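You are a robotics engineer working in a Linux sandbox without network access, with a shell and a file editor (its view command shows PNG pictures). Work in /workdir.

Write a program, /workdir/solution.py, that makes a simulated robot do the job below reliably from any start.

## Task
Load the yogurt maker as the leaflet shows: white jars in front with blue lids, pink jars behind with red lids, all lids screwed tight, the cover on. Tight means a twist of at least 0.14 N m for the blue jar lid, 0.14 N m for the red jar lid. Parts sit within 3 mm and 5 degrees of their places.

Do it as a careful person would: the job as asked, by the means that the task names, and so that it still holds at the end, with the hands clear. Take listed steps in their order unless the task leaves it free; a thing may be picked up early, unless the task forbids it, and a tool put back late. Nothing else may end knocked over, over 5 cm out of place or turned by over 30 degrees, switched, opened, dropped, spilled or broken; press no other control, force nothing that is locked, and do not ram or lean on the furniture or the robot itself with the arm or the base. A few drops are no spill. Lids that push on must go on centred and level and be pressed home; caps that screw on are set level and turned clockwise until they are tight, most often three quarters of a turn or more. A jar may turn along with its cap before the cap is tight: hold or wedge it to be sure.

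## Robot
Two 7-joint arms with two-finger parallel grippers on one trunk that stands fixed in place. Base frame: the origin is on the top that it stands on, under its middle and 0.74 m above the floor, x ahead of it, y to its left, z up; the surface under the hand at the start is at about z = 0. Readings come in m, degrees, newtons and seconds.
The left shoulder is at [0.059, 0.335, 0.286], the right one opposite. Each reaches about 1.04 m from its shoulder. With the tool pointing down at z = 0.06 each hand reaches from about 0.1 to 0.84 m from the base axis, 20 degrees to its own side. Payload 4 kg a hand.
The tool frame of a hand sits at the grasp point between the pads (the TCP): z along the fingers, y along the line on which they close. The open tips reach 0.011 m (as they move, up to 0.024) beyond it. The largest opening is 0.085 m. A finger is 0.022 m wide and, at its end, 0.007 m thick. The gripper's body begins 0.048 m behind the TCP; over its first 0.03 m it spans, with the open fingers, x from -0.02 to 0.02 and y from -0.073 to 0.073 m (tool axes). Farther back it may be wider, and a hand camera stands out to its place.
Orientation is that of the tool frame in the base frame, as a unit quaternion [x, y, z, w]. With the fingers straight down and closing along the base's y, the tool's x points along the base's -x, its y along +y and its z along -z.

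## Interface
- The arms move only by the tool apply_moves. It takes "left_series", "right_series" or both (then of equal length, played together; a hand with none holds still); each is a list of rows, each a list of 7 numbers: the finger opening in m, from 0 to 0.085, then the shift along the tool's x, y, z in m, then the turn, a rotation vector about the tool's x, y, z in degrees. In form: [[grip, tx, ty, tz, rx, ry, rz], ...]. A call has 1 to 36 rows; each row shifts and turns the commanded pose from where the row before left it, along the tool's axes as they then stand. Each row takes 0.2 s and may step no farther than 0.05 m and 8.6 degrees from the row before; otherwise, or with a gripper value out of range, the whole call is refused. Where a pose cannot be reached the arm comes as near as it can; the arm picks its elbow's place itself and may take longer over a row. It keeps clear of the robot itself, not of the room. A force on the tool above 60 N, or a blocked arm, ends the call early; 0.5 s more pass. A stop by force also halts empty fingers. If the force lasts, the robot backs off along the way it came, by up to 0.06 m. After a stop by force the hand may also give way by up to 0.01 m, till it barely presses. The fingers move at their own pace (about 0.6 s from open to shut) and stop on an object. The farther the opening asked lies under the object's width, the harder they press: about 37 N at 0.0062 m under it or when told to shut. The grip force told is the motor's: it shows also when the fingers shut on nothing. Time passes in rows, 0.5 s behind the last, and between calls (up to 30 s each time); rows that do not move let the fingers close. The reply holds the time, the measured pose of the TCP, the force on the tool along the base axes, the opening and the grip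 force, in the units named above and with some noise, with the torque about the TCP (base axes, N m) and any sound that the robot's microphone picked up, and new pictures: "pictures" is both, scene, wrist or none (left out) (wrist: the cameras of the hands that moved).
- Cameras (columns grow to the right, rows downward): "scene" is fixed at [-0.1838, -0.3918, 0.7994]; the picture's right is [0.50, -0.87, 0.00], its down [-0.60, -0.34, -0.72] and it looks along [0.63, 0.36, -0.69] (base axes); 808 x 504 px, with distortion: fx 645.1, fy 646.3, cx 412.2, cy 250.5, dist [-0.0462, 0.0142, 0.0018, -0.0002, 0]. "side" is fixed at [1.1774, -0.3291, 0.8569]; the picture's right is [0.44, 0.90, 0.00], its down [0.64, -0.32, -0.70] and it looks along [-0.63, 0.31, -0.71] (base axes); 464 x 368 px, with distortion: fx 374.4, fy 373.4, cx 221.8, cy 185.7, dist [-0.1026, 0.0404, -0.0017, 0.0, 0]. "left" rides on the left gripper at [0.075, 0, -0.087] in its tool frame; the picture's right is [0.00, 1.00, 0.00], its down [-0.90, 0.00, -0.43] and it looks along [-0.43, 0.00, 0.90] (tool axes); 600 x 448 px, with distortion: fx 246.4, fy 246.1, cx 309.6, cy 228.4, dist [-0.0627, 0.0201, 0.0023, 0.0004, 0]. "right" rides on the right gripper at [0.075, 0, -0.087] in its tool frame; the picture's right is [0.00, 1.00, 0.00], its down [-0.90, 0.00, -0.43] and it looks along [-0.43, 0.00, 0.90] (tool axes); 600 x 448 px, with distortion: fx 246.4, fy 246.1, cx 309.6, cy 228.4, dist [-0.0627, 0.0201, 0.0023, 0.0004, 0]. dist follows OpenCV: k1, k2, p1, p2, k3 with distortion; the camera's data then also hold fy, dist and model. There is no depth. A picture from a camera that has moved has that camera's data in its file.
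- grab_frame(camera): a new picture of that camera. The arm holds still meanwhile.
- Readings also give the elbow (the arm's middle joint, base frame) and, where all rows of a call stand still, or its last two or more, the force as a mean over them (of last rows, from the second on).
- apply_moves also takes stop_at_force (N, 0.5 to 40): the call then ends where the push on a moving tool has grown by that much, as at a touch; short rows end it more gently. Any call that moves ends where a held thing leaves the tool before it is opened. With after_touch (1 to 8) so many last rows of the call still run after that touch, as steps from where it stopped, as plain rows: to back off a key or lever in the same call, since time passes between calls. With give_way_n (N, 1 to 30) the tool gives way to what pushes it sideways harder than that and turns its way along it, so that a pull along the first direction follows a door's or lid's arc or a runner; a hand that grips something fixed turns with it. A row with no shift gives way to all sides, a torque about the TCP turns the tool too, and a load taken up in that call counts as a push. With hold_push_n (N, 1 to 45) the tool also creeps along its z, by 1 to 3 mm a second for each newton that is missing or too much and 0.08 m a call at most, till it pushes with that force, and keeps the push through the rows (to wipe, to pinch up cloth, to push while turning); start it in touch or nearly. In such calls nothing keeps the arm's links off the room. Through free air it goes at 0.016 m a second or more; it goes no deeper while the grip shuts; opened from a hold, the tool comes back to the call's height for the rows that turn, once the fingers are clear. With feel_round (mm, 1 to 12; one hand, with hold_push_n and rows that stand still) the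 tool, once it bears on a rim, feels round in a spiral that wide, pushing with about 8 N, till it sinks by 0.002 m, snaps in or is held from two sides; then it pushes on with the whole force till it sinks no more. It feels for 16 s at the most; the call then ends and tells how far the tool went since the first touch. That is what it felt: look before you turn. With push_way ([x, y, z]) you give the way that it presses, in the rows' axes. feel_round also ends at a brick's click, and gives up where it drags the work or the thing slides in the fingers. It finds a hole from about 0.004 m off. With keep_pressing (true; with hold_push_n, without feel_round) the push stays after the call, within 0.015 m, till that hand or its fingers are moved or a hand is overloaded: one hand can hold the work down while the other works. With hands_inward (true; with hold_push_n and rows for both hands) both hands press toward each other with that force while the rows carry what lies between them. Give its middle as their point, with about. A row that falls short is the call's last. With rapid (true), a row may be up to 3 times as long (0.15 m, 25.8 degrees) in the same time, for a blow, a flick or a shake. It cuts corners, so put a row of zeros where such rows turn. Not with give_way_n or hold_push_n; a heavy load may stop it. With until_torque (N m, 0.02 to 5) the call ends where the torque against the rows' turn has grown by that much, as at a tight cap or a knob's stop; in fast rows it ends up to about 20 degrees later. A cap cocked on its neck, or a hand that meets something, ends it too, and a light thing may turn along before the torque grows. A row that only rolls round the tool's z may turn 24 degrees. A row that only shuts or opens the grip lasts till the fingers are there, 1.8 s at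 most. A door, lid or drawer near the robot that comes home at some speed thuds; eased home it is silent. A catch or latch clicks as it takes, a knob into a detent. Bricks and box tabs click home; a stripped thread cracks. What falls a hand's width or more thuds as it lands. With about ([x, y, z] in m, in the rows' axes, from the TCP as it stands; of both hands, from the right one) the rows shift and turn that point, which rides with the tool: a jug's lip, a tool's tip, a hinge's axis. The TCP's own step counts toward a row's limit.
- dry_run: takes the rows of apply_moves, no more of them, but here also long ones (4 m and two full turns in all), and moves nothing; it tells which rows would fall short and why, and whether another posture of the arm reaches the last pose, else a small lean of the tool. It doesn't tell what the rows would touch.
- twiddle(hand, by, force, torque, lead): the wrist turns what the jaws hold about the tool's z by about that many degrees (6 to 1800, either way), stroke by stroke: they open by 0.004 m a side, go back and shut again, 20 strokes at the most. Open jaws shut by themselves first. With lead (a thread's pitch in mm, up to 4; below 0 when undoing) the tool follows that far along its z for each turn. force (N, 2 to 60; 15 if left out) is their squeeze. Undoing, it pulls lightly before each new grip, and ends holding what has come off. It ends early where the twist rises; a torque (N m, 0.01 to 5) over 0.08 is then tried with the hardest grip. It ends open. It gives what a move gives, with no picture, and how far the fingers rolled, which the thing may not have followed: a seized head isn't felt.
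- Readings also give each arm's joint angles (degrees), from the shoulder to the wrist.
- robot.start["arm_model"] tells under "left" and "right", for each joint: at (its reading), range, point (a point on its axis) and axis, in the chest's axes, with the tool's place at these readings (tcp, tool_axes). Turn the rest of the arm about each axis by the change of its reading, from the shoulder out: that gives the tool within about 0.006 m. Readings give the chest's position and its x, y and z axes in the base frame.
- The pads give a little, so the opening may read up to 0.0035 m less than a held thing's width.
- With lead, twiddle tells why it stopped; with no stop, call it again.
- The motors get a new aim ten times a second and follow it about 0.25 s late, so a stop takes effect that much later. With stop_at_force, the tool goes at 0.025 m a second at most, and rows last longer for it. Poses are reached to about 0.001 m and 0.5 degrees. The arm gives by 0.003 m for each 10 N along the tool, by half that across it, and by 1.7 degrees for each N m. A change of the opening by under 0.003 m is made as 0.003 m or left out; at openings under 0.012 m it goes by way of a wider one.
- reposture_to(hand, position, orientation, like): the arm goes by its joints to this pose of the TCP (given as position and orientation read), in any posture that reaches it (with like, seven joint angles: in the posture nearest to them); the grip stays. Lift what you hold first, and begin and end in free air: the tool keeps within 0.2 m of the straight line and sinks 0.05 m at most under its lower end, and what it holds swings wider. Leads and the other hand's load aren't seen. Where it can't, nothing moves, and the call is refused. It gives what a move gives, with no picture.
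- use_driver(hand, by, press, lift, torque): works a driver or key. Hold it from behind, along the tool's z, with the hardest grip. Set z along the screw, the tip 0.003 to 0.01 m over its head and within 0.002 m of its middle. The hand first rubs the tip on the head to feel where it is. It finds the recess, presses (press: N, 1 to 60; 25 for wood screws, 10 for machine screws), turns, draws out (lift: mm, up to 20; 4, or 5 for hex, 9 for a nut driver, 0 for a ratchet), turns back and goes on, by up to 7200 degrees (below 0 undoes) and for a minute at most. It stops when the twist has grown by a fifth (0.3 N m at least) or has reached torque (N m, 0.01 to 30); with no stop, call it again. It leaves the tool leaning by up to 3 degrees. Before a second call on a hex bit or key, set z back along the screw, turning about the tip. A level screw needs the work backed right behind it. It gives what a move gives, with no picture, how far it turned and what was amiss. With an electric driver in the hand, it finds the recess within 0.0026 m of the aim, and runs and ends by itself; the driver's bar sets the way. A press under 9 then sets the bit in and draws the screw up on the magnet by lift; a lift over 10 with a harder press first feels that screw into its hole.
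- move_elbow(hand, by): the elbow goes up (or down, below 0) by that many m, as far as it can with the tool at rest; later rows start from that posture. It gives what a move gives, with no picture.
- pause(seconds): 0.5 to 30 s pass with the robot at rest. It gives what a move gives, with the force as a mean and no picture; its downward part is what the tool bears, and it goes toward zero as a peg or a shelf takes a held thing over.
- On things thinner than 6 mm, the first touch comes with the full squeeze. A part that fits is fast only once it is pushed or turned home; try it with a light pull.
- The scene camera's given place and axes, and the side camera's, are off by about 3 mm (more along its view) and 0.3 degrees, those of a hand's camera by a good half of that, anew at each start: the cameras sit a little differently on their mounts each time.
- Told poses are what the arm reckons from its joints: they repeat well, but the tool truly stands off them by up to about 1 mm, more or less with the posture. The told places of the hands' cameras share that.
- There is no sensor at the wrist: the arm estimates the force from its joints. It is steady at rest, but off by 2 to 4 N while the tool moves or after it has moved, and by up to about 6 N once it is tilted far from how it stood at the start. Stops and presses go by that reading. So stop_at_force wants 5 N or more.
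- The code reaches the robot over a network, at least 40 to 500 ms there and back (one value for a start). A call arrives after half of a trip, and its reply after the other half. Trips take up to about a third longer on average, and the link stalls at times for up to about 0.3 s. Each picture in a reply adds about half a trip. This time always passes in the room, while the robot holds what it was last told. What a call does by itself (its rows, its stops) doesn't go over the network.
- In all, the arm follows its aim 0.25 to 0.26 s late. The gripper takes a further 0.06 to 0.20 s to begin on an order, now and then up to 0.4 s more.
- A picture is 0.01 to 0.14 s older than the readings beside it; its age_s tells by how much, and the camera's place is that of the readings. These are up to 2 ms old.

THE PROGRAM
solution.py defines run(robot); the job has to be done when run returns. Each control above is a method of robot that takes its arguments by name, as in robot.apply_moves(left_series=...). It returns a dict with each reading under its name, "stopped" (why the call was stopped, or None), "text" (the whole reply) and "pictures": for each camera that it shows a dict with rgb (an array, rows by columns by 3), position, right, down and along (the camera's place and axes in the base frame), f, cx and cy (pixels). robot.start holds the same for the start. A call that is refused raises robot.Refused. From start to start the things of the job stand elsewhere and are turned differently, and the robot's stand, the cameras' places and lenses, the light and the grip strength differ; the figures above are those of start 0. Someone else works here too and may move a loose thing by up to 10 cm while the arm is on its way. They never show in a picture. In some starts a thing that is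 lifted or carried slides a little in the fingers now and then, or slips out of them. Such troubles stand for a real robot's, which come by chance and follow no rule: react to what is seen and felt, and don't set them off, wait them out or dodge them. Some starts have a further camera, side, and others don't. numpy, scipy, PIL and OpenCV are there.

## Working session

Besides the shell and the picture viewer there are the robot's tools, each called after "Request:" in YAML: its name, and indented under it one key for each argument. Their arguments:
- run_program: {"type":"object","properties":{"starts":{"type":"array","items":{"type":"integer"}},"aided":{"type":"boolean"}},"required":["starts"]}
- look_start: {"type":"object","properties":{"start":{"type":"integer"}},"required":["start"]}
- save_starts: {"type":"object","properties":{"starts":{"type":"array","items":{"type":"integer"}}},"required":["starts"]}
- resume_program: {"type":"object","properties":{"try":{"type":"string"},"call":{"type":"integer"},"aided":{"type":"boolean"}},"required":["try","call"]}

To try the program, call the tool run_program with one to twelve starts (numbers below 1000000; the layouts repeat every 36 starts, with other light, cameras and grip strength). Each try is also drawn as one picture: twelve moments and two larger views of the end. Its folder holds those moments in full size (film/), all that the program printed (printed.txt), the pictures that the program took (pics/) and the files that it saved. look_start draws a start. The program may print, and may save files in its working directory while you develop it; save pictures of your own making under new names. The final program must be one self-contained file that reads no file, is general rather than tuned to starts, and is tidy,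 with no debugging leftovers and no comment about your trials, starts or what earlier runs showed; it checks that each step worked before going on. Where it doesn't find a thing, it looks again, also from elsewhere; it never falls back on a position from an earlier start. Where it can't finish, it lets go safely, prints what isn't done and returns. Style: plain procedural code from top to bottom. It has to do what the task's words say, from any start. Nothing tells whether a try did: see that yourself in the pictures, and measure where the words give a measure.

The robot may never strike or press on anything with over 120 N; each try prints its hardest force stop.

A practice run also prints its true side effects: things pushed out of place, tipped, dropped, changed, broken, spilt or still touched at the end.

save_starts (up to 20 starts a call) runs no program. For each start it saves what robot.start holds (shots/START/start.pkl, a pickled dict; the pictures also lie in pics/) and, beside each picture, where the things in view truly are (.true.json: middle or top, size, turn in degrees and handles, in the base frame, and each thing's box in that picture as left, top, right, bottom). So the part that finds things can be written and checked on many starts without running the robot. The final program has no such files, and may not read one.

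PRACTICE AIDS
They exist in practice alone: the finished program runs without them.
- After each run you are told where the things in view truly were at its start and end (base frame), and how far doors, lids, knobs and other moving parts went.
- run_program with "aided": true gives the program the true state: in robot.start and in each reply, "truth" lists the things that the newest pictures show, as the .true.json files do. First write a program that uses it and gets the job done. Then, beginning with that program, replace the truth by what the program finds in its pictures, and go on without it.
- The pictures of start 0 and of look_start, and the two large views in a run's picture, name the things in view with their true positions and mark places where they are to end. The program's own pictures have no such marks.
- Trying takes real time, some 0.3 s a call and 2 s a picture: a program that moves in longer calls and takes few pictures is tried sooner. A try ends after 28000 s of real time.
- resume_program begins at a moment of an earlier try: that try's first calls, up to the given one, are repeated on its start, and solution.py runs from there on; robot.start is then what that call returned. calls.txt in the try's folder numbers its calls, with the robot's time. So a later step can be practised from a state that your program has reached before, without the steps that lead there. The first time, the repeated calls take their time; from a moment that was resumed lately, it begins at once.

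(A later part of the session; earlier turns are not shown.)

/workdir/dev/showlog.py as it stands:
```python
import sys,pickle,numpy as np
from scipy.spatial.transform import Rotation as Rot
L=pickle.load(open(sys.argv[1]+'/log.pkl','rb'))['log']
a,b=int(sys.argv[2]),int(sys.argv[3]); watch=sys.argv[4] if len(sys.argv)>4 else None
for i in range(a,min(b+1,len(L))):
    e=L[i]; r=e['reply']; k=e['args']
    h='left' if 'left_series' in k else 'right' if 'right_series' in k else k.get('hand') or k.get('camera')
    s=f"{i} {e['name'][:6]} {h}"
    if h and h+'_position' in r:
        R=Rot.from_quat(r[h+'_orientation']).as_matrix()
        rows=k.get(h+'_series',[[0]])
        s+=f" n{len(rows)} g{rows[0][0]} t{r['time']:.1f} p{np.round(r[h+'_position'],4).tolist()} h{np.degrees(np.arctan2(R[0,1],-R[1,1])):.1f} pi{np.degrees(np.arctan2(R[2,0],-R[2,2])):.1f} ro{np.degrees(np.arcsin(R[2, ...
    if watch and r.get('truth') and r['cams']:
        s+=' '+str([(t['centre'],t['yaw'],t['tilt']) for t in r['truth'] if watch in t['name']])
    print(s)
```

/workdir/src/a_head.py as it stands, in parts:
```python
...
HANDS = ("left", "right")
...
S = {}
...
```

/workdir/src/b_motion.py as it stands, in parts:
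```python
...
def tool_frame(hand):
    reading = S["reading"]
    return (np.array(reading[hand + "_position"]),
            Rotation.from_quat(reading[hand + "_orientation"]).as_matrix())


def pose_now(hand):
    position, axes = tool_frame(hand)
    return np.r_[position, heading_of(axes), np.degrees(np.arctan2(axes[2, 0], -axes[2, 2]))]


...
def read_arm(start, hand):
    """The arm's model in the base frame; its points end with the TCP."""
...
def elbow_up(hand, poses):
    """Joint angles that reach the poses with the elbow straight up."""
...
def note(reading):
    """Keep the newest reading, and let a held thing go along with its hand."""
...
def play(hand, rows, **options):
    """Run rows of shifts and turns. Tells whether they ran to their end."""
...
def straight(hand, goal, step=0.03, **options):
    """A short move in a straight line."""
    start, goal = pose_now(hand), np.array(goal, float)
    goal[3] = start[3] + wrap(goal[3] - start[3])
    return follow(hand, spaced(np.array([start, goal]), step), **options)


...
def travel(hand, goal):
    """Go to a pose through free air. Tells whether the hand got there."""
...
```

View /workdir/dev/b.png

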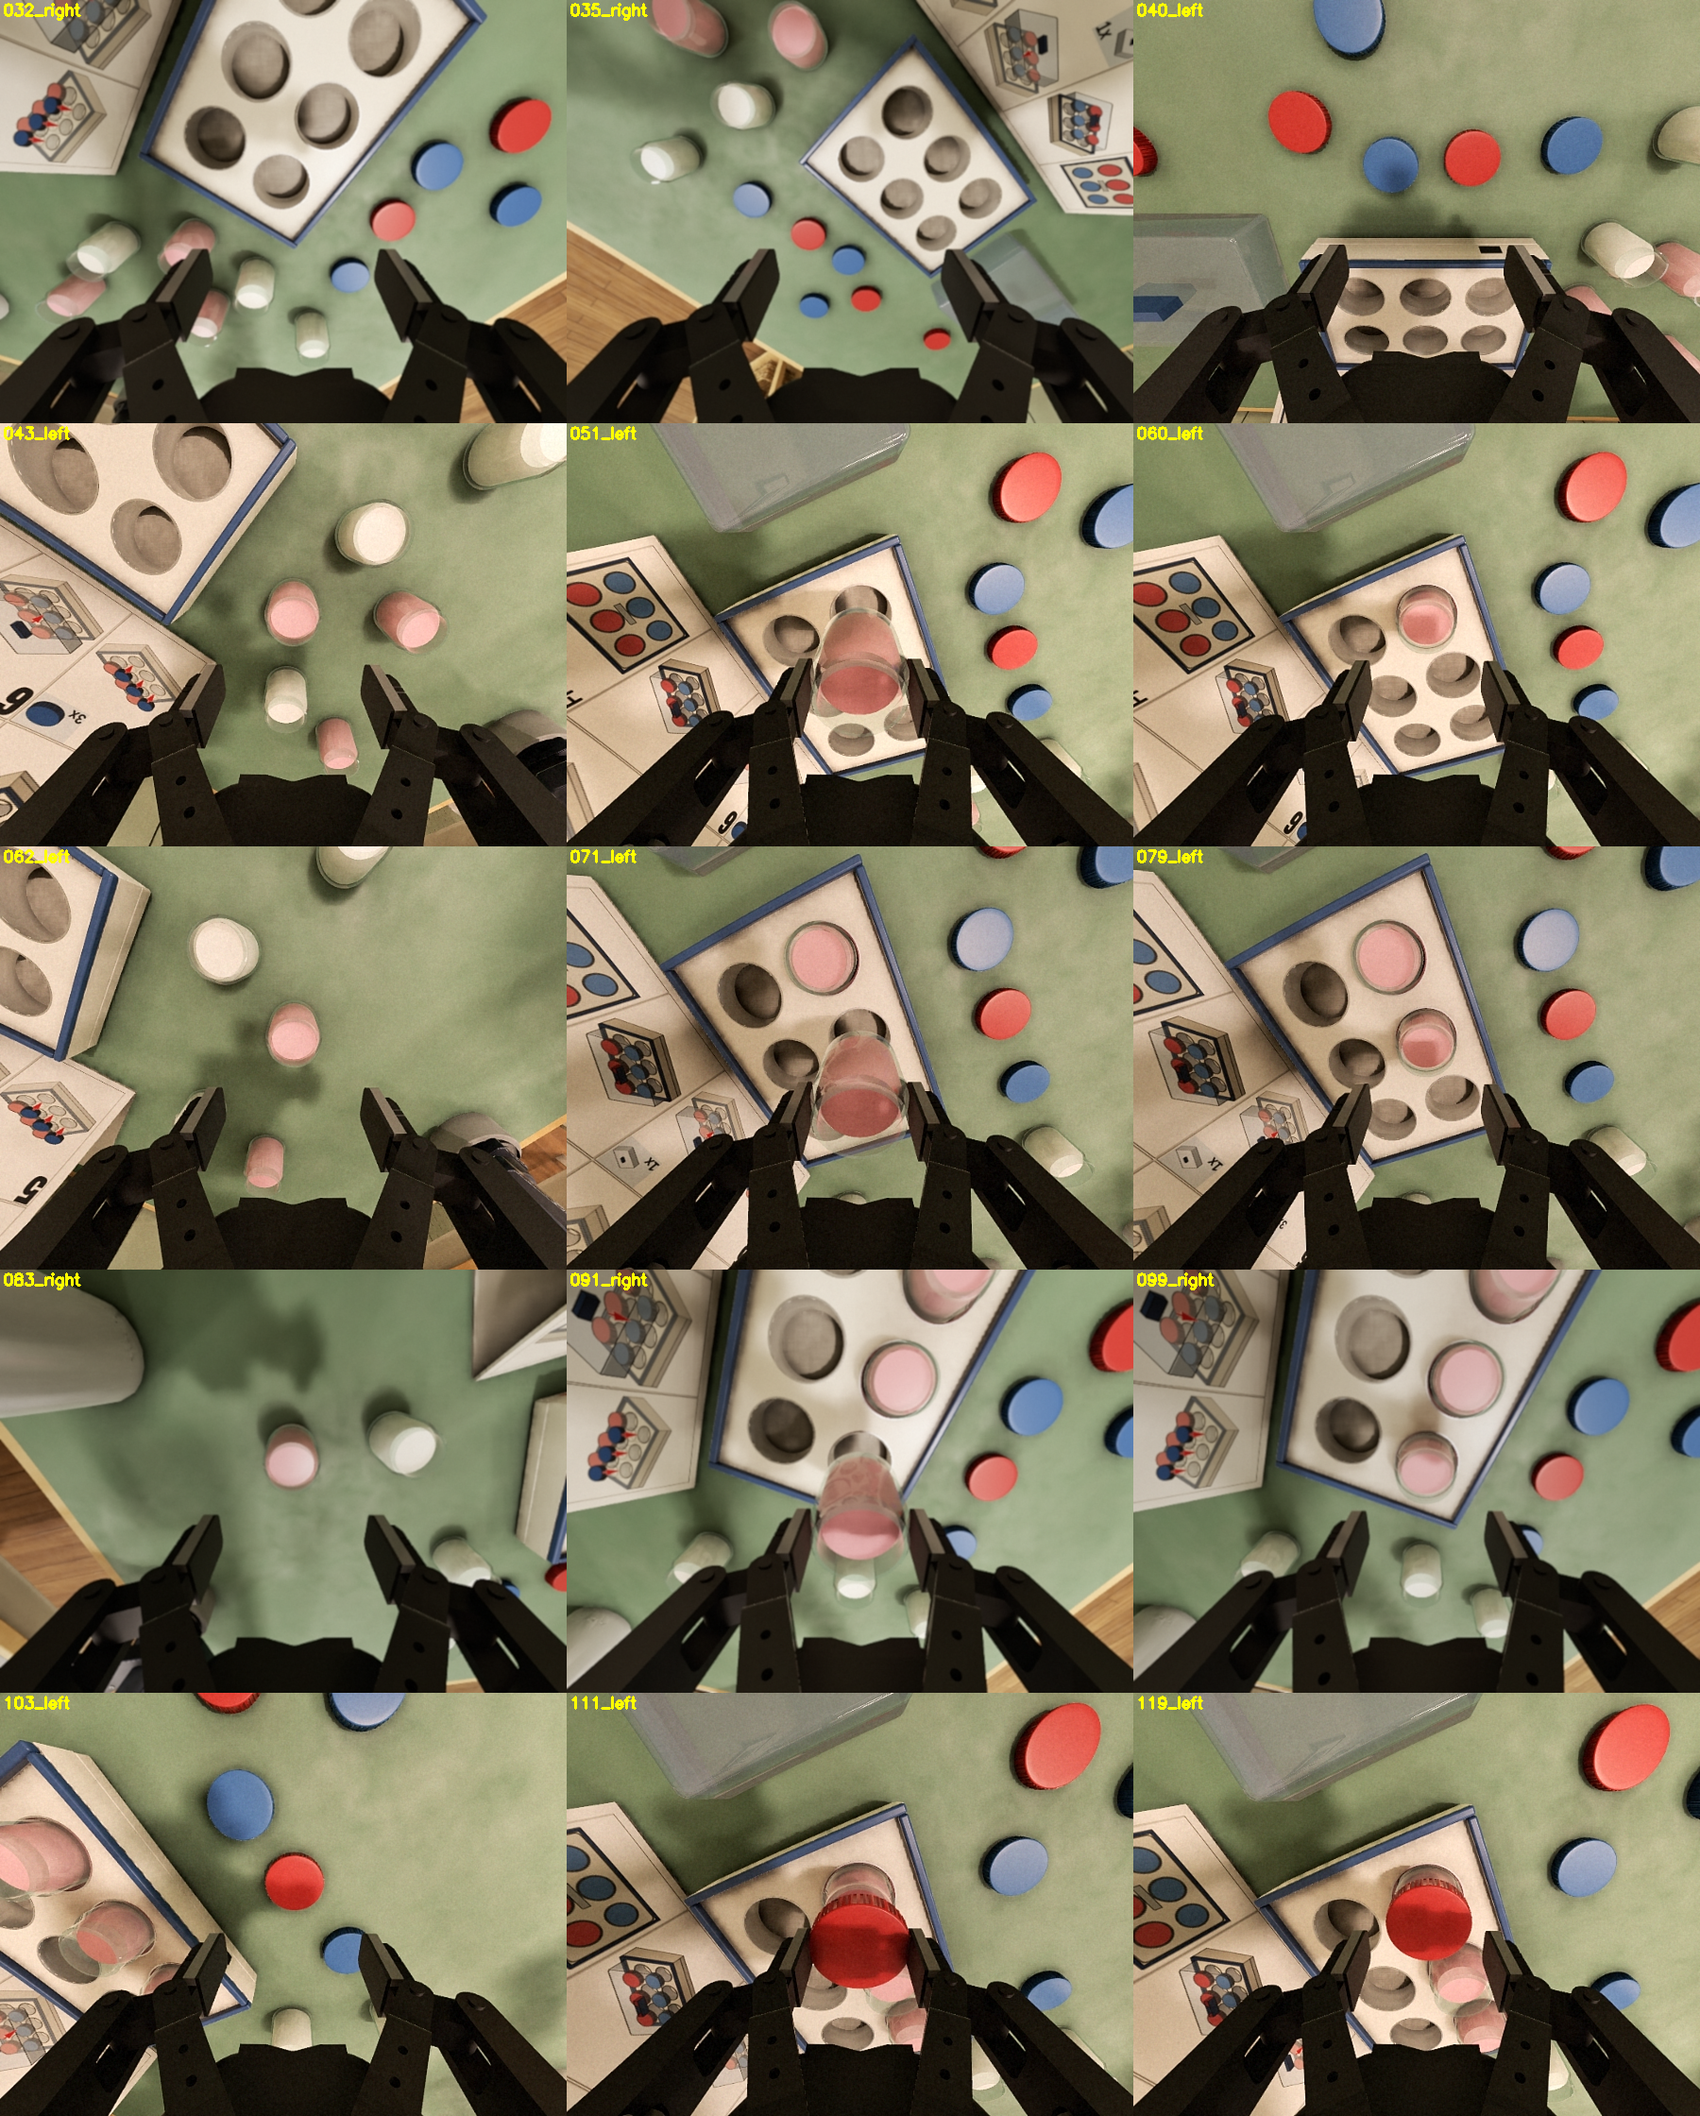

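View /workdir/dev/a.png

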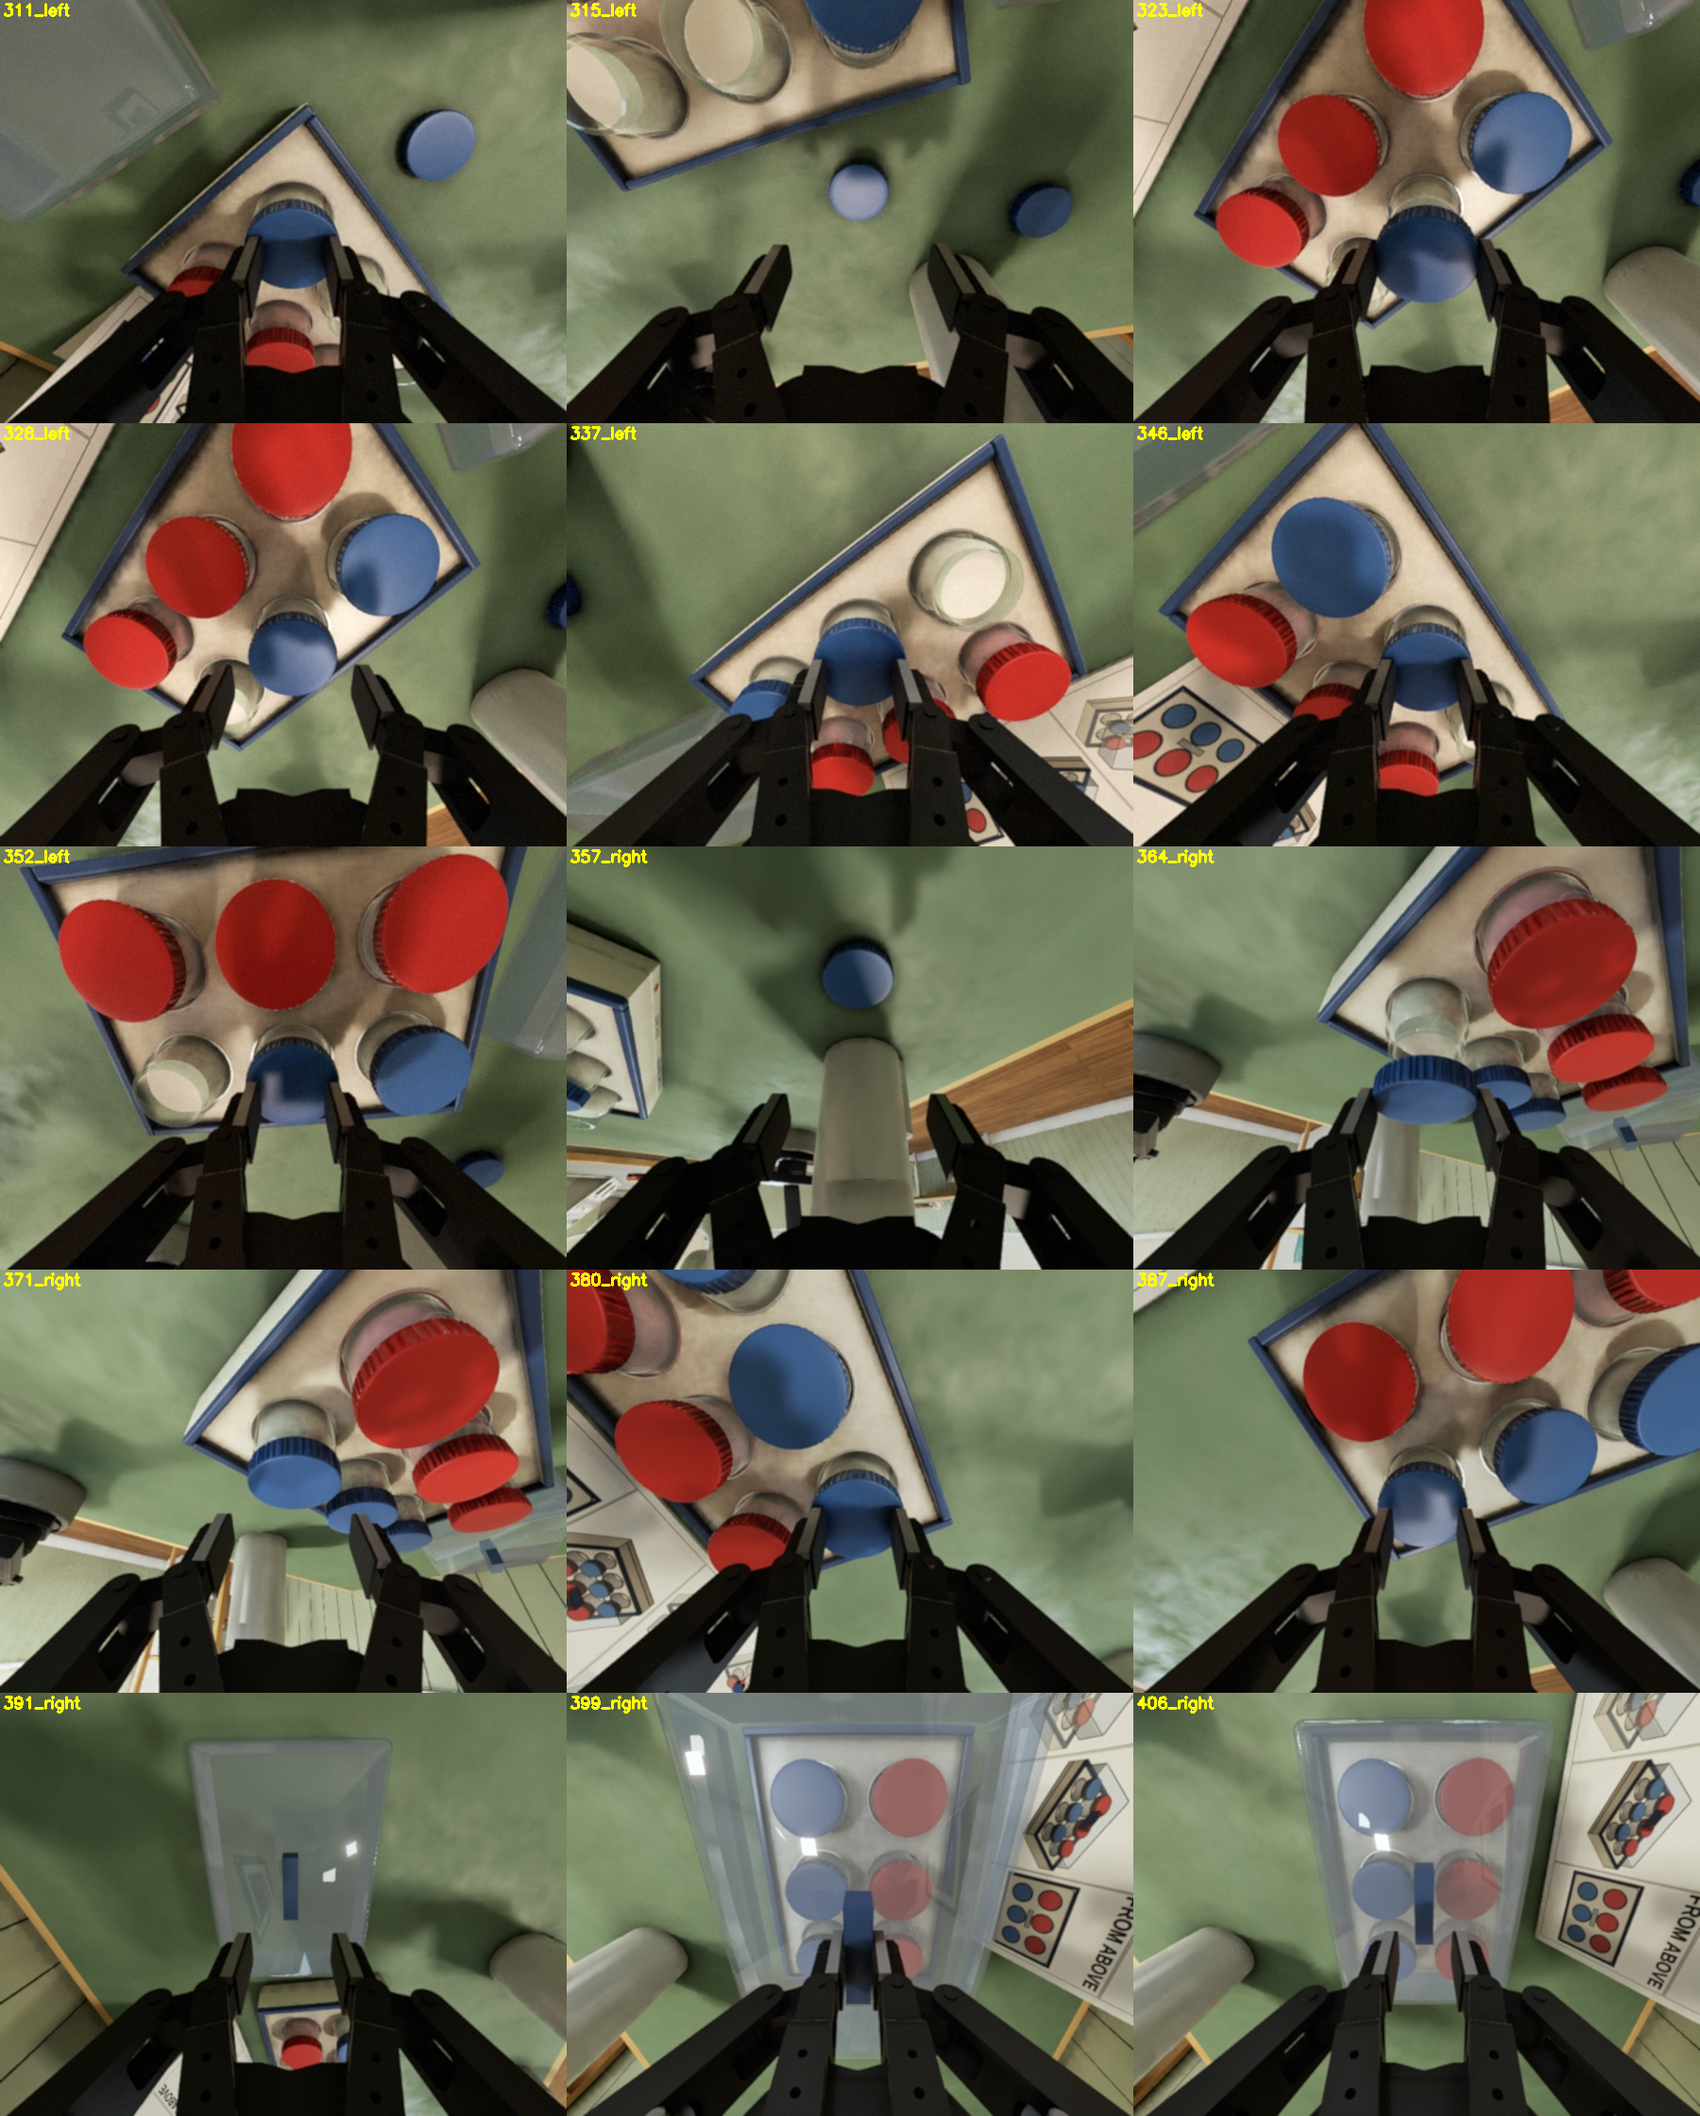

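```bash
cd /workdir; grep -l move_elbow runs/*/solution.py; grep -h -i "elbow" runs/*/calls.txt | head; tail -n 12 runs/015_start8/printed.txt; python3 dev/showlog.py runs/015_start29 300 356 | cut -c1-230
```

```text
runs/011_start0/solution.py
runs/012_start0/solution.py
1 3.0 s move_elbow
9 16.4 s move_elbow
1 3.0 s move_elbow
pink jar 5 [ 0.318 -0.095  0.   ] cost 1.3 left 323.5 0 t 67.8
   put: foot 0.0181 True [-1.7, 0.2, 0.4]
pink jar 4 [0.391 0.078 0.   ] cost 1.3 left 328.5 0 t 93.1
   put: foot 0.0178 True [-0.6, -0.7, -0.2]
pink jar 3 [0.263 0.176 0.   ] cost 3.7 right 50.5 0 t 114.7
   no way to put None 1.337392773218973
Not done: put failed
300 apply_ left n5 g0.036 t582.7 p[0.3246, -0.2167, 0.1109] h85.2 pi-0.0 ro-0.5 F[-0.2, 1.3, 1.4] T[-0.13, 0.01, 0.07] w0.0368 {'stop_at_force': 6} stopped in row 5 (left hand): the force on the tool changed by as much
301 apply_ left n22 g0.036 t589.5 p[0.3218, -0.2213, 0.1012] h-124.7 pi0.9 ro-0.2 F[-3.0, 0.0, 21.9] T[0.23, 0.22, 0.17] w0.0488 {'hold_push_n': 30, 'until_torque': 0.6} 
302 apply_ left n2 g0.036 t590.6 p[0.3238, -0.2175, 0.1107] h-124.7 pi0.3 ro0.2 F[1.7, 1.0, 2.0] T[-0.16, 0.19, 0.0] w0.0376  stopped in row 2 (left hand): the held thing left the tool; the comman
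303 grab_f left
304 apply_ left n11 g0.036 t594.8 p[0.3242, -0.2172, 0.1101] h85.7 pi0.2 ro-0.3 F[1.9, 0.6, 1.0] T[0.02, 0.29, 0.02] w0.036  
305 apply_ left n1 g0.036 t595.7 p[0.3237, -0.2167, 0.1232] h84.9 pi-0.2 ro0.0 F[0.5, -0.3, 0.0] T[0.15, -0.1, 0.03] w0.036  
306 apply_ left n6 g0.036 t597.7 p[0.3237, -0.2172, 0.1092] h85.4 pi-0.1 ro-0.1 F[-0.8, -0.4, 1.7] T[0.18, -0.18, 0.11] w0.036 {'stop_at_force': 6} stopped in row 6 (left hand): the force on the tool changed by as much
307 apply_ left n12 g0.036 t602.0 p[0.3219, -0.2188, 0.1026] h-4.7 pi0.0 ro0.6 F[-5.2, 4.4, 22.3] T[-0.09, -0.07, 0.18] w0.0456 {'hold_push_n': 30, 'until_torque': 0.6} 
308 apply_ left n2 g0.036 t603.1 p[0.324, -0.2172, 0.1142] h-4.7 pi-0.1 ro-0.5 F[0.5, -0.5, 0.3] T[0.1, 0.03, -0.01] w0.036  stopped in row 2 (left hand): the held thing left the tool; the comman
309 grab_f left
310 apply_ left n3 g0.036 t605.5 p[0.3237, -0.217, 0.1137] h-64.6 pi-0.2 ro-0.0 F[-0.5, 0.1, 0.6] T[0.04, -0.14, 0.0] w0.036  
311 apply_ left n17 g0.036 t610.4 p[0.4008, 0.3077, 0.5018] h-4.3 pi24.8 ro-0.0 F[0.9, 0.8, 2.8] T[-0.08, 0.31, 0.09] w0.036  
312 apply_ right n12 g0.074 t613.5 p[0.1408, -0.4341, 0.1302] h-53.5 pi-30.0 ro0.1 F[-1.9, 0.3, -0.2] T[-0.05, -0.21, -0.12] w0.0739  
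313 grab_f right
314 apply_ right n2 g0.074 t614.8 p[0.1407, -0.4337, 0.073] h-53.5 pi-30.2 ro0.2 F[-2.7, 0.7, -2.1] T[0.07, -0.33, -0.14] w0.0739  
315 apply_ right n1 g0.074 t616.7 p[0.1414, -0.434, 0.0437] h-53.5 pi-30.0 ro0.1 F[-0.7, 1.7, -0.2] T[-0.28, -0.17, 0.18] w0.0739 {'stop_at_force': 9} 
316 apply_ right n4 g0.074 t618.1 p[0.1414, -0.4341, 0.0261] h-53.5 pi-30.0 ro-0.5 F[-1.7, 0.6, 0.0] T[0.06, -0.27, -0.14] w0.0739 {'stop_at_force': 9} 
317 apply_ right n2 g0.046 t620.1 p[0.1415, -0.4342, 0.0262] h-53.5 pi-30.0 ro-0.5 F[-1.6, 0.4, 0.0] T[0.1, -0.25, -0.14] w0.0547  
318 apply_ right n7 g0.046 t622.1 p[0.141, -0.4345, 0.1309] h-53.5 pi-29.8 ro0.1 F[-2.5, 0.7, -1.4] T[0.02, -0.33, -0.16] w0.0547  
319 apply_ right n15 g0.046 t625.8 p[0.3263, -0.1359, 0.1293] h46.2 pi-30.1 ro-0.2 F[0.4, 0.3, 0.4] T[-0.17, -0.07, -0.04] w0.0547  
320 grab_f right
321 apply_ right n1 g0.046 t626.9 p[0.3275, -0.1369, 0.1159] h46.0 pi-30.1 ro0.2 F[-1.3, 0.4, -0.3] T[-0.21, -0.34, 0.05] w0.0547  
322 apply_ right n1 g0.046 t627.8 p[0.3266, -0.1361, 0.1151] h46.0 pi-30.1 ro0.2 F[-2.2, 0.7, -0.5] T[-0.24, -0.39, 0.09] w0.0547  
323 apply_ right n1 g0.046 t628.6 p[0.3267, -0.1362, 0.1151] h46.0 pi-30.0 ro-0.4 F[-1.5, 0.4, -0.1] T[-0.18, -0.29, 0.03] w0.0547  
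324 apply_ right n5 g0.046 t630.3 p[0.3271, -0.1371, 0.1034] h46.1 pi-30.1 ro0.0 F[0.2, 1.2, 2.2] T[-0.11, -0.34, -0.03] w0.0547 {'stop_at_force': 6} stopped in row 5 (right hand): the force on the tool changed by as muc
325 apply_ right n2 g0.064 t631.6 p[0.3271, -0.1371, 0.1034] h46.1 pi-30.1 ro0.0 F[-0.2, 1.3, 2.0] T[-0.16, -0.34, -0.01] w0.064  
326 apply_ right n1 g0.064 t632.5 p[0.3261, -0.1366, 0.1301] h46.0 pi-29.4 ro-0.0 F[-1.1, -0.8, 0.5] T[-0.02, -0.32, -0.09] w0.064  
327 grab_f right
328 apply_ right n5 g0.036 t634.4 p[0.3227, -0.1409, 0.1231] h36.5 pi-0.1 ro-0.0 F[-1.4, 1.2, -1.7] T[-0.1, -0.31, -0.01] w0.036  
329 apply_ right n8 g0.036 t637.2 p[0.3232, -0.1409, 0.1229] h-173.5 pi0.2 ro-0.2 F[-0.5, 1.0, 1.2] T[0.02, -0.2, -0.03] w0.036  
330 apply_ right n1 g0.036 t638.1 p[0.3222, -0.1404, 0.1227] h-173.5 pi-0.1 ro-0.0 F[-1.6, 1.0, 1.1] T[-0.03, -0.38, -0.11] w0.036  
331 apply_ right n1 g0.036 t638.9 p[0.3229, -0.1411, 0.1228] h-173.5 pi-0.1 ro-0.0 F[-1.4, 0.8, 0.8] T[-0.06, -0.31, -0.11] w0.036  
332 apply_ right n6 g0.036 t640.5 p[0.3227, -0.141, 0.1141] h-173.5 pi-0.1 ro-0.0 F[-0.9, 1.0, 2.4] T[0.01, -0.25, -0.11] w0.036 {'stop_at_force': 6} stopped in row 5 (right hand): the force on the tool changed by as muc
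333 apply_ right n29 g0.036 t650.3 p[0.3232, -0.1409, 0.1085] h-113.4 pi-0.0 ro0.0 F[-4.2, -4.6, 28.8] T[-0.1, 0.0, -0.02] w0.0416 {'hold_push_n': 30, 'until_torque': 0.6} 
334 apply_ right n2 g0.036 t651.1 p[0.3228, -0.1408, 0.112] h-113.3 pi0.2 ro-0.0 F[-0.9, 1.1, -0.8] T[-0.03, -0.27, -0.05] w0.028  stopped in row 2 (right hand): the held thing left the tool; the comma
335 grab_f right
336 apply_ right n16 g0.036 t656.3 p[0.3235, -0.1411, 0.1122] h-173.1 pi-0.1 ro0.1 F[-1.2, -0.6, -1.2] T[0.25, -0.15, -0.14] w0.0365  
337 apply_ right n1 g0.036 t657.1 p[0.3219, -0.1402, 0.1221] h-173.3 pi-0.1 ro-0.1 F[-1.3, -0.1, -0.2] T[0.14, -0.34, -0.14] w0.0368  
338 apply_ right n1 g0.036 t658.0 p[0.3226, -0.1408, 0.1227] h-173.5 pi0.0 ro-0.1 F[-1.8, 0.2, -0.4] T[0.06, -0.44, -0.17] w0.0368  
339 apply_ right n6 g0.036 t659.7 p[0.3227, -0.1413, 0.1107] h-173.3 pi0.3 ro0.2 F[-1.2, 0.9, 1.8] T[-0.09, -0.31, -0.05] w0.0368 {'stop_at_force': 6} stopped in row 5 (right hand): the force on the tool changed by as muc
340 apply_ right n22 g0.036 t668.3 p[0.3249, -0.1401, 0.1061] h-23.1 pi0.2 ro0.2 F[-2.2, -4.0, 30.9] T[-0.21, -0.21, 0.26] w0.044 {'hold_push_n': 30, 'until_torque': 0.6} 
341 apply_ right n2 g0.036 t669.3 p[0.3224, -0.141, 0.12] h-23.5 pi-0.2 ro0.0 F[-1.9, 0.8, 0.7] T[-0.07, -0.43, -0.1] w0.0352  stopped in row 2 (right hand): the held thing left the tool; the comma
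342 grab_f right
343 apply_ right n3 g0.036 t671.0 p[0.3227, -0.1412, 0.1198] h36.3 pi0.1 ro-0.2 F[-0.6, 0.5, -0.8] T[0.01, -0.17, -0.07] w0.036  
344 repost right n1 g0 t675.2 p[0.3227, -0.1409, 0.1205] h36.5 pi-0.0 ro-0.3 F[-1.5, 0.2, 0.1] T[-0.07, -0.32, -0.04] w0.0365  
345 apply_ right n19 g0.044 t679.7 p[0.3801, -0.5228, 0.1877] h-99.2 pi-0.2 ro0.0 F[-0.8, 1.4, -0.6] T[-0.15, 0.01, 0.01] w0.0445  
346 grab_f right
347 apply_ right n2 g0.044 t681.0 p[0.3825, -0.522, 0.1394] h-99.0 pi-0.1 ro0.1 F[-0.7, 1.8, -0.8] T[-0.18, -0.23, 0.03] w0.0445  
348 apply_ right n2 g0.044 t682.8 p[0.3821, -0.5219, 0.108] h-99.0 pi0.2 ro-0.3 F[-0.1, 0.8, 0.0] T[-0.02, -0.24, 0.0] w0.0445 {'stop_at_force': 9} 
349 apply_ right n5 g0.044 t684.5 p[0.3819, -0.5217, 0.0859] h-99.0 pi-0.1 ro0.1 F[0.6, -0.4, 0.2] T[0.14, 0.04, -0.07] w0.0445 {'stop_at_force': 9} 
350 apply_ right n2 g0.0 t685.9 p[0.3818, -0.5217, 0.0859] h-99.0 pi-0.1 ro0.1 F[0.7, -0.4, 0.0] T[0.13, 0.05, -0.03] w0.0141  
351 apply_ right n7 g0.0 t688.0 p[0.382, -0.5222, 0.1893] h-99.0 pi-0.1 ro0.1 F[-2.1, -0.4, -3.9] T[0.08, -0.44, -0.09] w0.0141  
352 apply_ right n25 g0.0 t693.7 p[0.3683, -0.2103, 0.188] h87.6 pi-0.3 ro-0.2 F[0.1, 0.4, -3.4] T[-0.01, -0.19, 0.05] w0.0141  
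353 grab_f right
354 apply_ right n3 g0.0 t695.2 p[0.3679, -0.2113, 0.1442] h88.2 pi0.0 ro0.2 F[-0.2, 0.7, -3.2] T[-0.01, -0.05, -0.06] w0.0141  
355 apply_ right n1 g0.0 t696.0 p[0.369, -0.2105, 0.1456] h87.2 pi-0.1 ro0.1 F[-1.2, -0.6, -3.3] T[0.14, -0.25, -0.16] w0.0141  
356 apply_ right n1 g0.0 t696.9 p[0.3677, -0.2107, 0.1458] h87.7 pi0.3 ro-0.2 F[-1.9, -0.4, -2.5] T[0.18, -0.44, -0.06] w0.0141  
```

```bash
cd /workdir; grep -n -B2 -A4 move_elbow runs/011_start0/solution.py | tail -n 30; cat > src/probe1.py <<'EOF'


def show(tag, hand):
    p, R = tool_frame(hand)
    print(tag, np.round(p * 1000, 1), "h %.2f pi %.2f ro %.2f" % (*pose_now(hand)[3:], np.degrees(np.arcsin(R[2, 1]))), S["reading"][hand + "_joint angles"], "t", S["reading"]["time"])


def run(robot):
    S.clear()
    S.update(robot=robot, reading=robot.start, things=[], held=None, working=None, leaflet=None,
             arms={hand: read_arm(robot.start, hand) for hand in HANDS},
             opening={hand: 0.085 for hand in HANDS})
    hand = "right"
    goal = np.array([0.45, -0.25, 0.25, 10, 0.0])
    travel(hand, goal); show("goal", hand)
    for i in range(3):
        play(hand, np.zeros((1, 6))); show("zero", hand)
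    for i in range(4):
        play(hand, [[0.001, 0, 0, 0, 0, 0]]); show("+1mm x", hand)
    for i in range(4):
        play(hand, [[0, 0, 0.001, 0, 0, 0]]); show("+1mm z", hand)
    for i in range(3):
        play(hand, [[0, 0, 0.02, 0, 0, 0]]); show("+20mm z", hand)
        play(hand, [[0, 0, -0.02, 0, 0, 0]]); show("-20mm z", hand)
    for i in range(2):
        play(hand, [[0, 0, 0.004, 0, 0, 0]] * 5); show("+5x4mm z", hand)
        play(hand, [[0, 0, -0.004, 0, 0, 0]] * 5 + [[0] * 6] * 4); show("-5x4mm z + wait", hand)
    for i in range(6):
        straight(hand, goal, 0.02); show("correct", hand)
    play(hand, [[0, 0, 0, 0, 0, -20]] * 7); show("fast roll", hand)
    play(hand, [[0, 0, 0, 0, 0, 7]] * 36); show("slow roll", hand)
    play(hand, [[0, 0, 0, 0, 0, -21]] * 12); show("fast roll", hand)
    play(hand, [[0, 0, 0, 0, 0, 7]] * 20); show("slow roll", hand)
    print(np.round(elbow_up(hand, pose_now(hand))), S["reading"][hand + "_elbow"])
    r = note(robot.move_elbow(hand=hand, by=0.3)); show("elbow", hand); print(r["text"][:300], r[hand + "_elbow"])
    play(hand, [[0, 0, 0, 0, 0, -20]] * 7); show("fast roll", hand)
    r = note(robot.move_elbow(hand=hand, by=0.3)); show("elbow", hand); print(r["text"][:300], r[hand + "_elbow"])
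    r = note(robot.move_elbow(hand=hand, by=0.3)); show("elbow", hand); print(r["text"][:300], r[hand + "_elbow"])
EOF
cat src/a_head.py src/b_motion.py src/probe1.py > solution.py
```

```text
55-    init(robot); t0=time.time()
56-    h='right'; lg(h,'start')
57:    note(robot.move_elbow(hand=h,by=0.3)); lg(h,'elbow'); brief(h,'elbow')
58-    go(h,[0.45,-0.25,0.2]); lg(h,'m')
59-    for i in range(1,7):
60-        go(h,None,Rz(-45*i)@DOWN); lg(h,'m')
61:    note(robot.move_elbow(hand=h,by=0.3)); lg(h,'elbow'); brief(h,'elbow')
62-    go(h,None,Rz(-180)@DOWN); lg(h,'m')
63-    for p in ([0.6,-0.2,0.2],[0.3,-0.1,0.2],[0.25,0.05,0.2],[0.3,-0.3,0.2],[0.4,-0.45,0.2],[0.7,-0.3,0.15],[0.45,-0.2,0.2]):
64-        go(h,p); lg(h,'m')
65-    go(h,[0.8,-0.2,0.15],Ry(-35)@Rz(180)@DOWN); lg(h,'m')
```

Request:
run_program:
  starts: [0]
  aided: true

```text
start 0: the program ran to its end; ended at 64 s after 37 calls; force stops 0; side effects: none; picture: runs/016_start0/film.png
truly, at the start (base frame, m): yogurt maker base middle [0.475, 0.054, 0.027], turned 0.0 degrees; white yogurt jar middle [0.298, -0.07, 0.033], turned -5.0 degrees; white yogurt jar middle [0.225, 0.07, 0.033], turned -4.0 degrees; white yogurt jar middle [0.133, -0.012, 0.033], turned -12.0 degrees; pink yogurt jar middle [0.301, 0.089, 0.033], turned -2.0 degrees; pink yogurt jar middle [0.214, -0.067, 0.033], turned -14.0 degrees; pink yogurt jar middle [0.092, 0.119, 0.033], turned -3.0 degrees; clear cover middle [0.829, 0.082, 0.039], turned -5.0 degrees; blue jar lid middle [0.4, -0.106, 0.007], turned 6.0 degrees; blue jar lid middle [0.561, -0.145, 0.007], turned 115.0 degrees; blue jar lid middle [0.719, -0.085, 0.007], turned 5.0 degrees; red jar lid middle [0.475, -0.095, 0.007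], turned 0.0 degrees; red jar lid middle [0.644, -0.111, 0.007], turned 4.0 degrees; red jar lid middle [0.843, -0.111, 0.007], turned 82.0 degrees; yogurt maker leaflet middle [0.595, 0.339, 0.133], turned 1.0 degrees
truly, at the end (base frame, m): yogurt maker base middle [0.475, 0.054, 0.027], turned 0.0 degrees; white yogurt jar middle [0.298, -0.07, 0.033], turned -5.0 degrees; white yogurt jar middle [0.225, 0.07, 0.033], turned -4.0 degrees; white yogurt jar middle [0.133, -0.012, 0.033], turned -12.0 degrees; pink yogurt jar middle [0.301, 0.089, 0.033], turned -2.0 degrees; pink yogurt jar middle [0.214, -0.067, 0.033], turned -14.0 degrees; pink yogurt jar middle [0.092, 0.119, 0.033], turned -3.0 degrees; clear cover middle [0.829, 0.082, 0.039], turned -5.0 degrees; blue jar lid middle [0.4, -0.106, 0.007], turned 6.0 degrees; blue jar lid middle [0.561, -0.145, 0.007], turned 115.0 degrees; blue jar lid middle [0.719, -0.085, 0.007], turned 5.0 degrees; red jar lid middle [0.475, -0.095, 0.007], turned 0.0 degrees; red jar lid middle [0.644, -0.111, 0.007], turned 4.0 degrees; red jar lid middle [0.843, -0.111, 0.007], turned 82.0 degrees; yogurt maker leaflet middle [0.595, 0.339, 0.133], turned 1.0 degrees
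i 0.33 ro 0.14 [29.9, 15.7, 23.6, 100.2, -6.6, 65.2, 5.4] t 31.8
correct [ 450.4 -250.   250.1] h 10.10 pi -0.11 ro -0.01 [29.5, 16.0, 23.5, 99.7, -6.9, 65.9, 6.1] t 32.8
correct [ 450.3 -250.   250.3] h 10.10 pi -0.11 ro -0.01 [29.6, 15.9, 23.5, 99.8, -6.9, 65.8, 6.1] t 33.5
correct [ 449.9 -249.8  249. ] h 10.10 pi -0.11 ro -0.01 [29.6, 16.0, 23.5, 99.9, -6.9, 65.6, 6.1] t 34.3
correct [ 449.9 -250.   250.5] h 9.64 pi 0.36 ro -0.20 [29.6, 15.6, 23.5, 100.2, -7.0, 65.3, 5.7] t 35.1
correct [ 450.  -250.   250.6] h 10.10 pi 0.07 ro 0.47 [30.0, 15.8, 23.5, 99.9, -6.3, 65.6, 5.4] t 35.9
fast roll [ 450.2 -250.1  250. ] h 150.34 pi -0.17 ro -0.19 [-36.1, 36.5, -78.0, 97.6, 36.9, 77.0, 101.5] t 38.4
slow roll [ 449.6 -250.3  249.9] h -102.02 pi 0.16 ro -0.02 [-1.2, 16.5, -16.4, 98.8, 5.2, 65.5, -118.7] t 46.2
fast roll [ 449.5 -249.5  250.4] h 150.45 pi 0.00 ro 0.00 [-36.4, 51.5, -96.7, 97.6, 51.0, 90.5, 86.6] t 50.7
slow roll [ 449.8 -250.   250.3] h 10.10 pi -0.36 ro 0.20 [-29.9, 26.8, -60.3, 97.5, 24.6, 70.6, -26.3] t 55.2
[12. 16. -0. 98. -0. 66. -2.] [0.216, -0.4301, 0.6639]
elbow [ 449.3 -249.6  250.2] h 10.21 pi -0.36 ro 0.20 [-7.3, 17.6, -24.8, 98.4, 8.1, 66.1, -9.5] t 57.3
time: 57.3
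left_position: [0.431, 0.1598, 0.3526]
left_orientation: [0.0, 1.0, 0.0, 0.0]
left_wrist_force: [0.1, 0.0, 0.0]
left_torque: [0.0, 0.01, 0.0]
left_grip_width: 0.0851
left_grip_force: 0.1
left_joint angles: [-16.0, 22.7, -60.7, 81.6, 19.6, 87.1, 136.3]
left_elbow: [0.2089, 0.3819, 0.6759]
 [0.1829, -0.3519, 0.688]
fast roll [ 449.4 -249.7  249.6] h 150.34 pi -0.31 ro -0.27 [-36.5, 50.6, -95.6, 97.9, 50.5, 89.5, 87.1] t 59.9
elbow [ 449.5 -249.8  250.1] h 150.20 pi 0.05 ro -0.25 [-17.1, 19.8, -38.5, 98.2, 13.5, 66.8, 125.1] t 62.6
time: 62.6
left_position: [0.431, 0.1598, 0.3526]
left_orientation: [0.0, 1.0, 0.0, 0.0]
left_wrist_force: [0.1, 0.0, 0.0]
left_torque: [0.02, 0.02, 0.0]
left_grip_width: 0.0851
left_grip_force: 0.1
left_joint angles: [-16.0, 22.7, -60.7, 81.6, 19.6, 87.1, 136.3]
left_elbow: [0.2092, 0.3823, 0.676]
 [0.191, -0.3769, 0.6833]
elbow [ 449.5 -249.5  250.3] h 150.20 pi 0.05 ro -0.25 [-5.8, 17.2, -22.7, 98.5, 7.4, 65.8, 131.2] t 63.9
time: 63.9
left_position: [0.431, 0.1598, 0.3526]
left_orientation: [0.0, 1.0, 0.0, 0.0]
left_wrist_force: [0.2, 0.0, 0.0]
left_torque: [0.01, 0.03, 0.0]
left_grip_width: 0.0851
left_grip_force: 0.0
left_joint angles: [-16.0, 22.7, -60.7, 81.6, 19.6, 87.1, 136.3]
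left_elbow: [0.2092, 0.3823, 0.676]
 [0.181, -0.3479, 0.688]
```

```bash
cd /workdir; head -n 24 runs/016_start0/printed.txt; cat runs/016_start0/calls.txt | tail -n 9
```

```text
goal [ 450.6 -250.6  250.2] h 10.21 pi -0.33 ro -0.14 [28.8, 16.1, 22.7, 99.5, -6.8, 66.1, 6.1] t 9.5
zero [ 450.5 -250.6  250. ] h 10.21 pi -0.33 ro -0.14 [28.8, 16.1, 22.7, 99.5, -6.8, 66.1, 6.2] t 10.3
zero [ 450.5 -250.7  250.1] h 10.21 pi -0.33 ro -0.14 [28.8, 16.1, 22.7, 99.5, -6.8, 66.1, 6.2] t 11.1
zero [ 450.5 -250.6  250.1] h 10.33 pi -0.33 ro -0.15 [28.8, 16.1, 22.7, 99.5, -6.8, 66.1, 6.2] t 11.9
+1mm x [ 451.3 -249.8  250.2] h 10.33 pi -0.33 ro -0.15 [28.8, 16.2, 22.7, 99.3, -6.9, 66.2, 6.2] t 12.7
+1mm x [ 452.6 -250.3  250.2] h 10.21 pi -0.33 ro -0.14 [28.6, 16.4, 22.7, 99.1, -6.9, 66.3, 6.3] t 13.5
+1mm x [ 452.6 -250.2  250.2] h 10.33 pi -0.33 ro -0.15 [28.6, 16.4, 22.7, 99.1, -6.9, 66.2, 6.3] t 14.3
+1mm x [ 453.8 -249.6  250.2] h 10.33 pi -0.33 ro -0.15 [28.6, 16.5, 22.7, 98.9, -7.0, 66.3, 6.3] t 15.1
+1mm z [ 454.7 -249.4  248.8] h 10.33 pi -0.33 ro -0.15 [28.6, 16.7, 22.6, 98.9, -7.0, 66.2, 6.3] t 15.9
+1mm z [ 453.7 -249.5  248.4] h 10.21 pi -0.33 ro -0.14 [28.6, 16.7, 22.6, 99.1, -7.0, 66.0, 6.3] t 16.6
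+1mm z [ 454.  -249.5  247.5] h 10.33 pi -0.33 ro -0.15 [28.6, 16.8, 22.6, 99.1, -7.1, 65.8, 6.3] t 17.4
+1mm z [ 454.  -249.4  246.3] h 10.33 pi -0.33 ro -0.15 [28.6, 16.8, 22.6, 99.3, -7.1, 65.7, 6.4] t 18.2
+20mm z [ 454.1 -249.6  226.1] h 10.33 pi -0.46 ro -0.04 [28.1, 18.2, 22.2, 101.5, -7.7, 62.2, 7.0] t 19.0
-20mm z [ 454.1 -250.4  246.8] h 10.33 pi -0.22 ro -0.13 [28.2, 16.7, 22.3, 99.3, -7.0, 65.6, 6.4] t 19.8
+20mm z [ 454.3 -250.1  226. ] h 10.33 pi -0.45 ro -0.16 [27.8, 18.2, 21.9, 101.5, -7.6, 62.2, 7.0] t 20.6
-20mm z [ 454.  -249.8  246.6] h 10.33 pi -0.33 ro -0.15 [28.1, 16.7, 22.0, 99.3, -6.9, 65.6, 6.2] t 21.4
+20mm z [ 453.9 -249.9  225.9] h 10.21 pi -0.45 ro -0.15 [27.6, 18.1, 21.6, 101.6, -7.5, 62.1, 6.8] t 22.2
-20mm z [ 453.5 -250.1  246.4] h 10.33 pi -0.22 ro -0.13 [27.8, 16.6, 21.7, 99.4, -6.8, 65.5, 6.1] t 23.0
+5x4mm z [ 453.7 -249.8  226.2] h 10.33 pi -0.46 ro -0.04 [29.2, 18.2, 23.7, 101.6, -8.3, 62.2, 7.6] t 24.6
-5x4mm z + wait [ 454.1 -249.5  246.4] h 10.33 pi -0.33 ro -0.15 [29.5, 16.9, 23.8, 99.3, -7.5, 65.7, 6.8] t 27.0
+5x4mm z [ 454.3 -249.6  225.8] h 10.33 pi -0.33 ro -0.15 [29.0, 18.3, 23.4, 101.6, -8.2, 62.2, 7.5] t 28.6
-5x4mm z + wait [ 453.8 -249.7  246.3] h 10.33 pi -0.33 ro -0.15 [29.2, 16.8, 23.5, 99.3, -7.4, 65.7, 6.7] t 31.0
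correct [ 450.  -250.4  250. ] h 9.76 pi 0.33 ro 0.14 [29.9, 15.7, 23.6, 100.2, -6.6, 65.2, 5.4] t 31.8
correct [ 450.4 -250.   250.1] h 10.10 pi -0.11 ro -0.01 [29.5, 16.0, 23.5, 99.7, -6.9, 65.9, 6.1] t 32.8
29 35.9 s apply_moves
30 38.4 s apply_moves
31 46.2 s apply_moves
32 50.7 s apply_moves
33 55.2 s apply_moves
34 57.3 s move_elbow
35 59.9 s apply_moves
36 62.6 s move_elbow
37 63.9 s move_elbow
```

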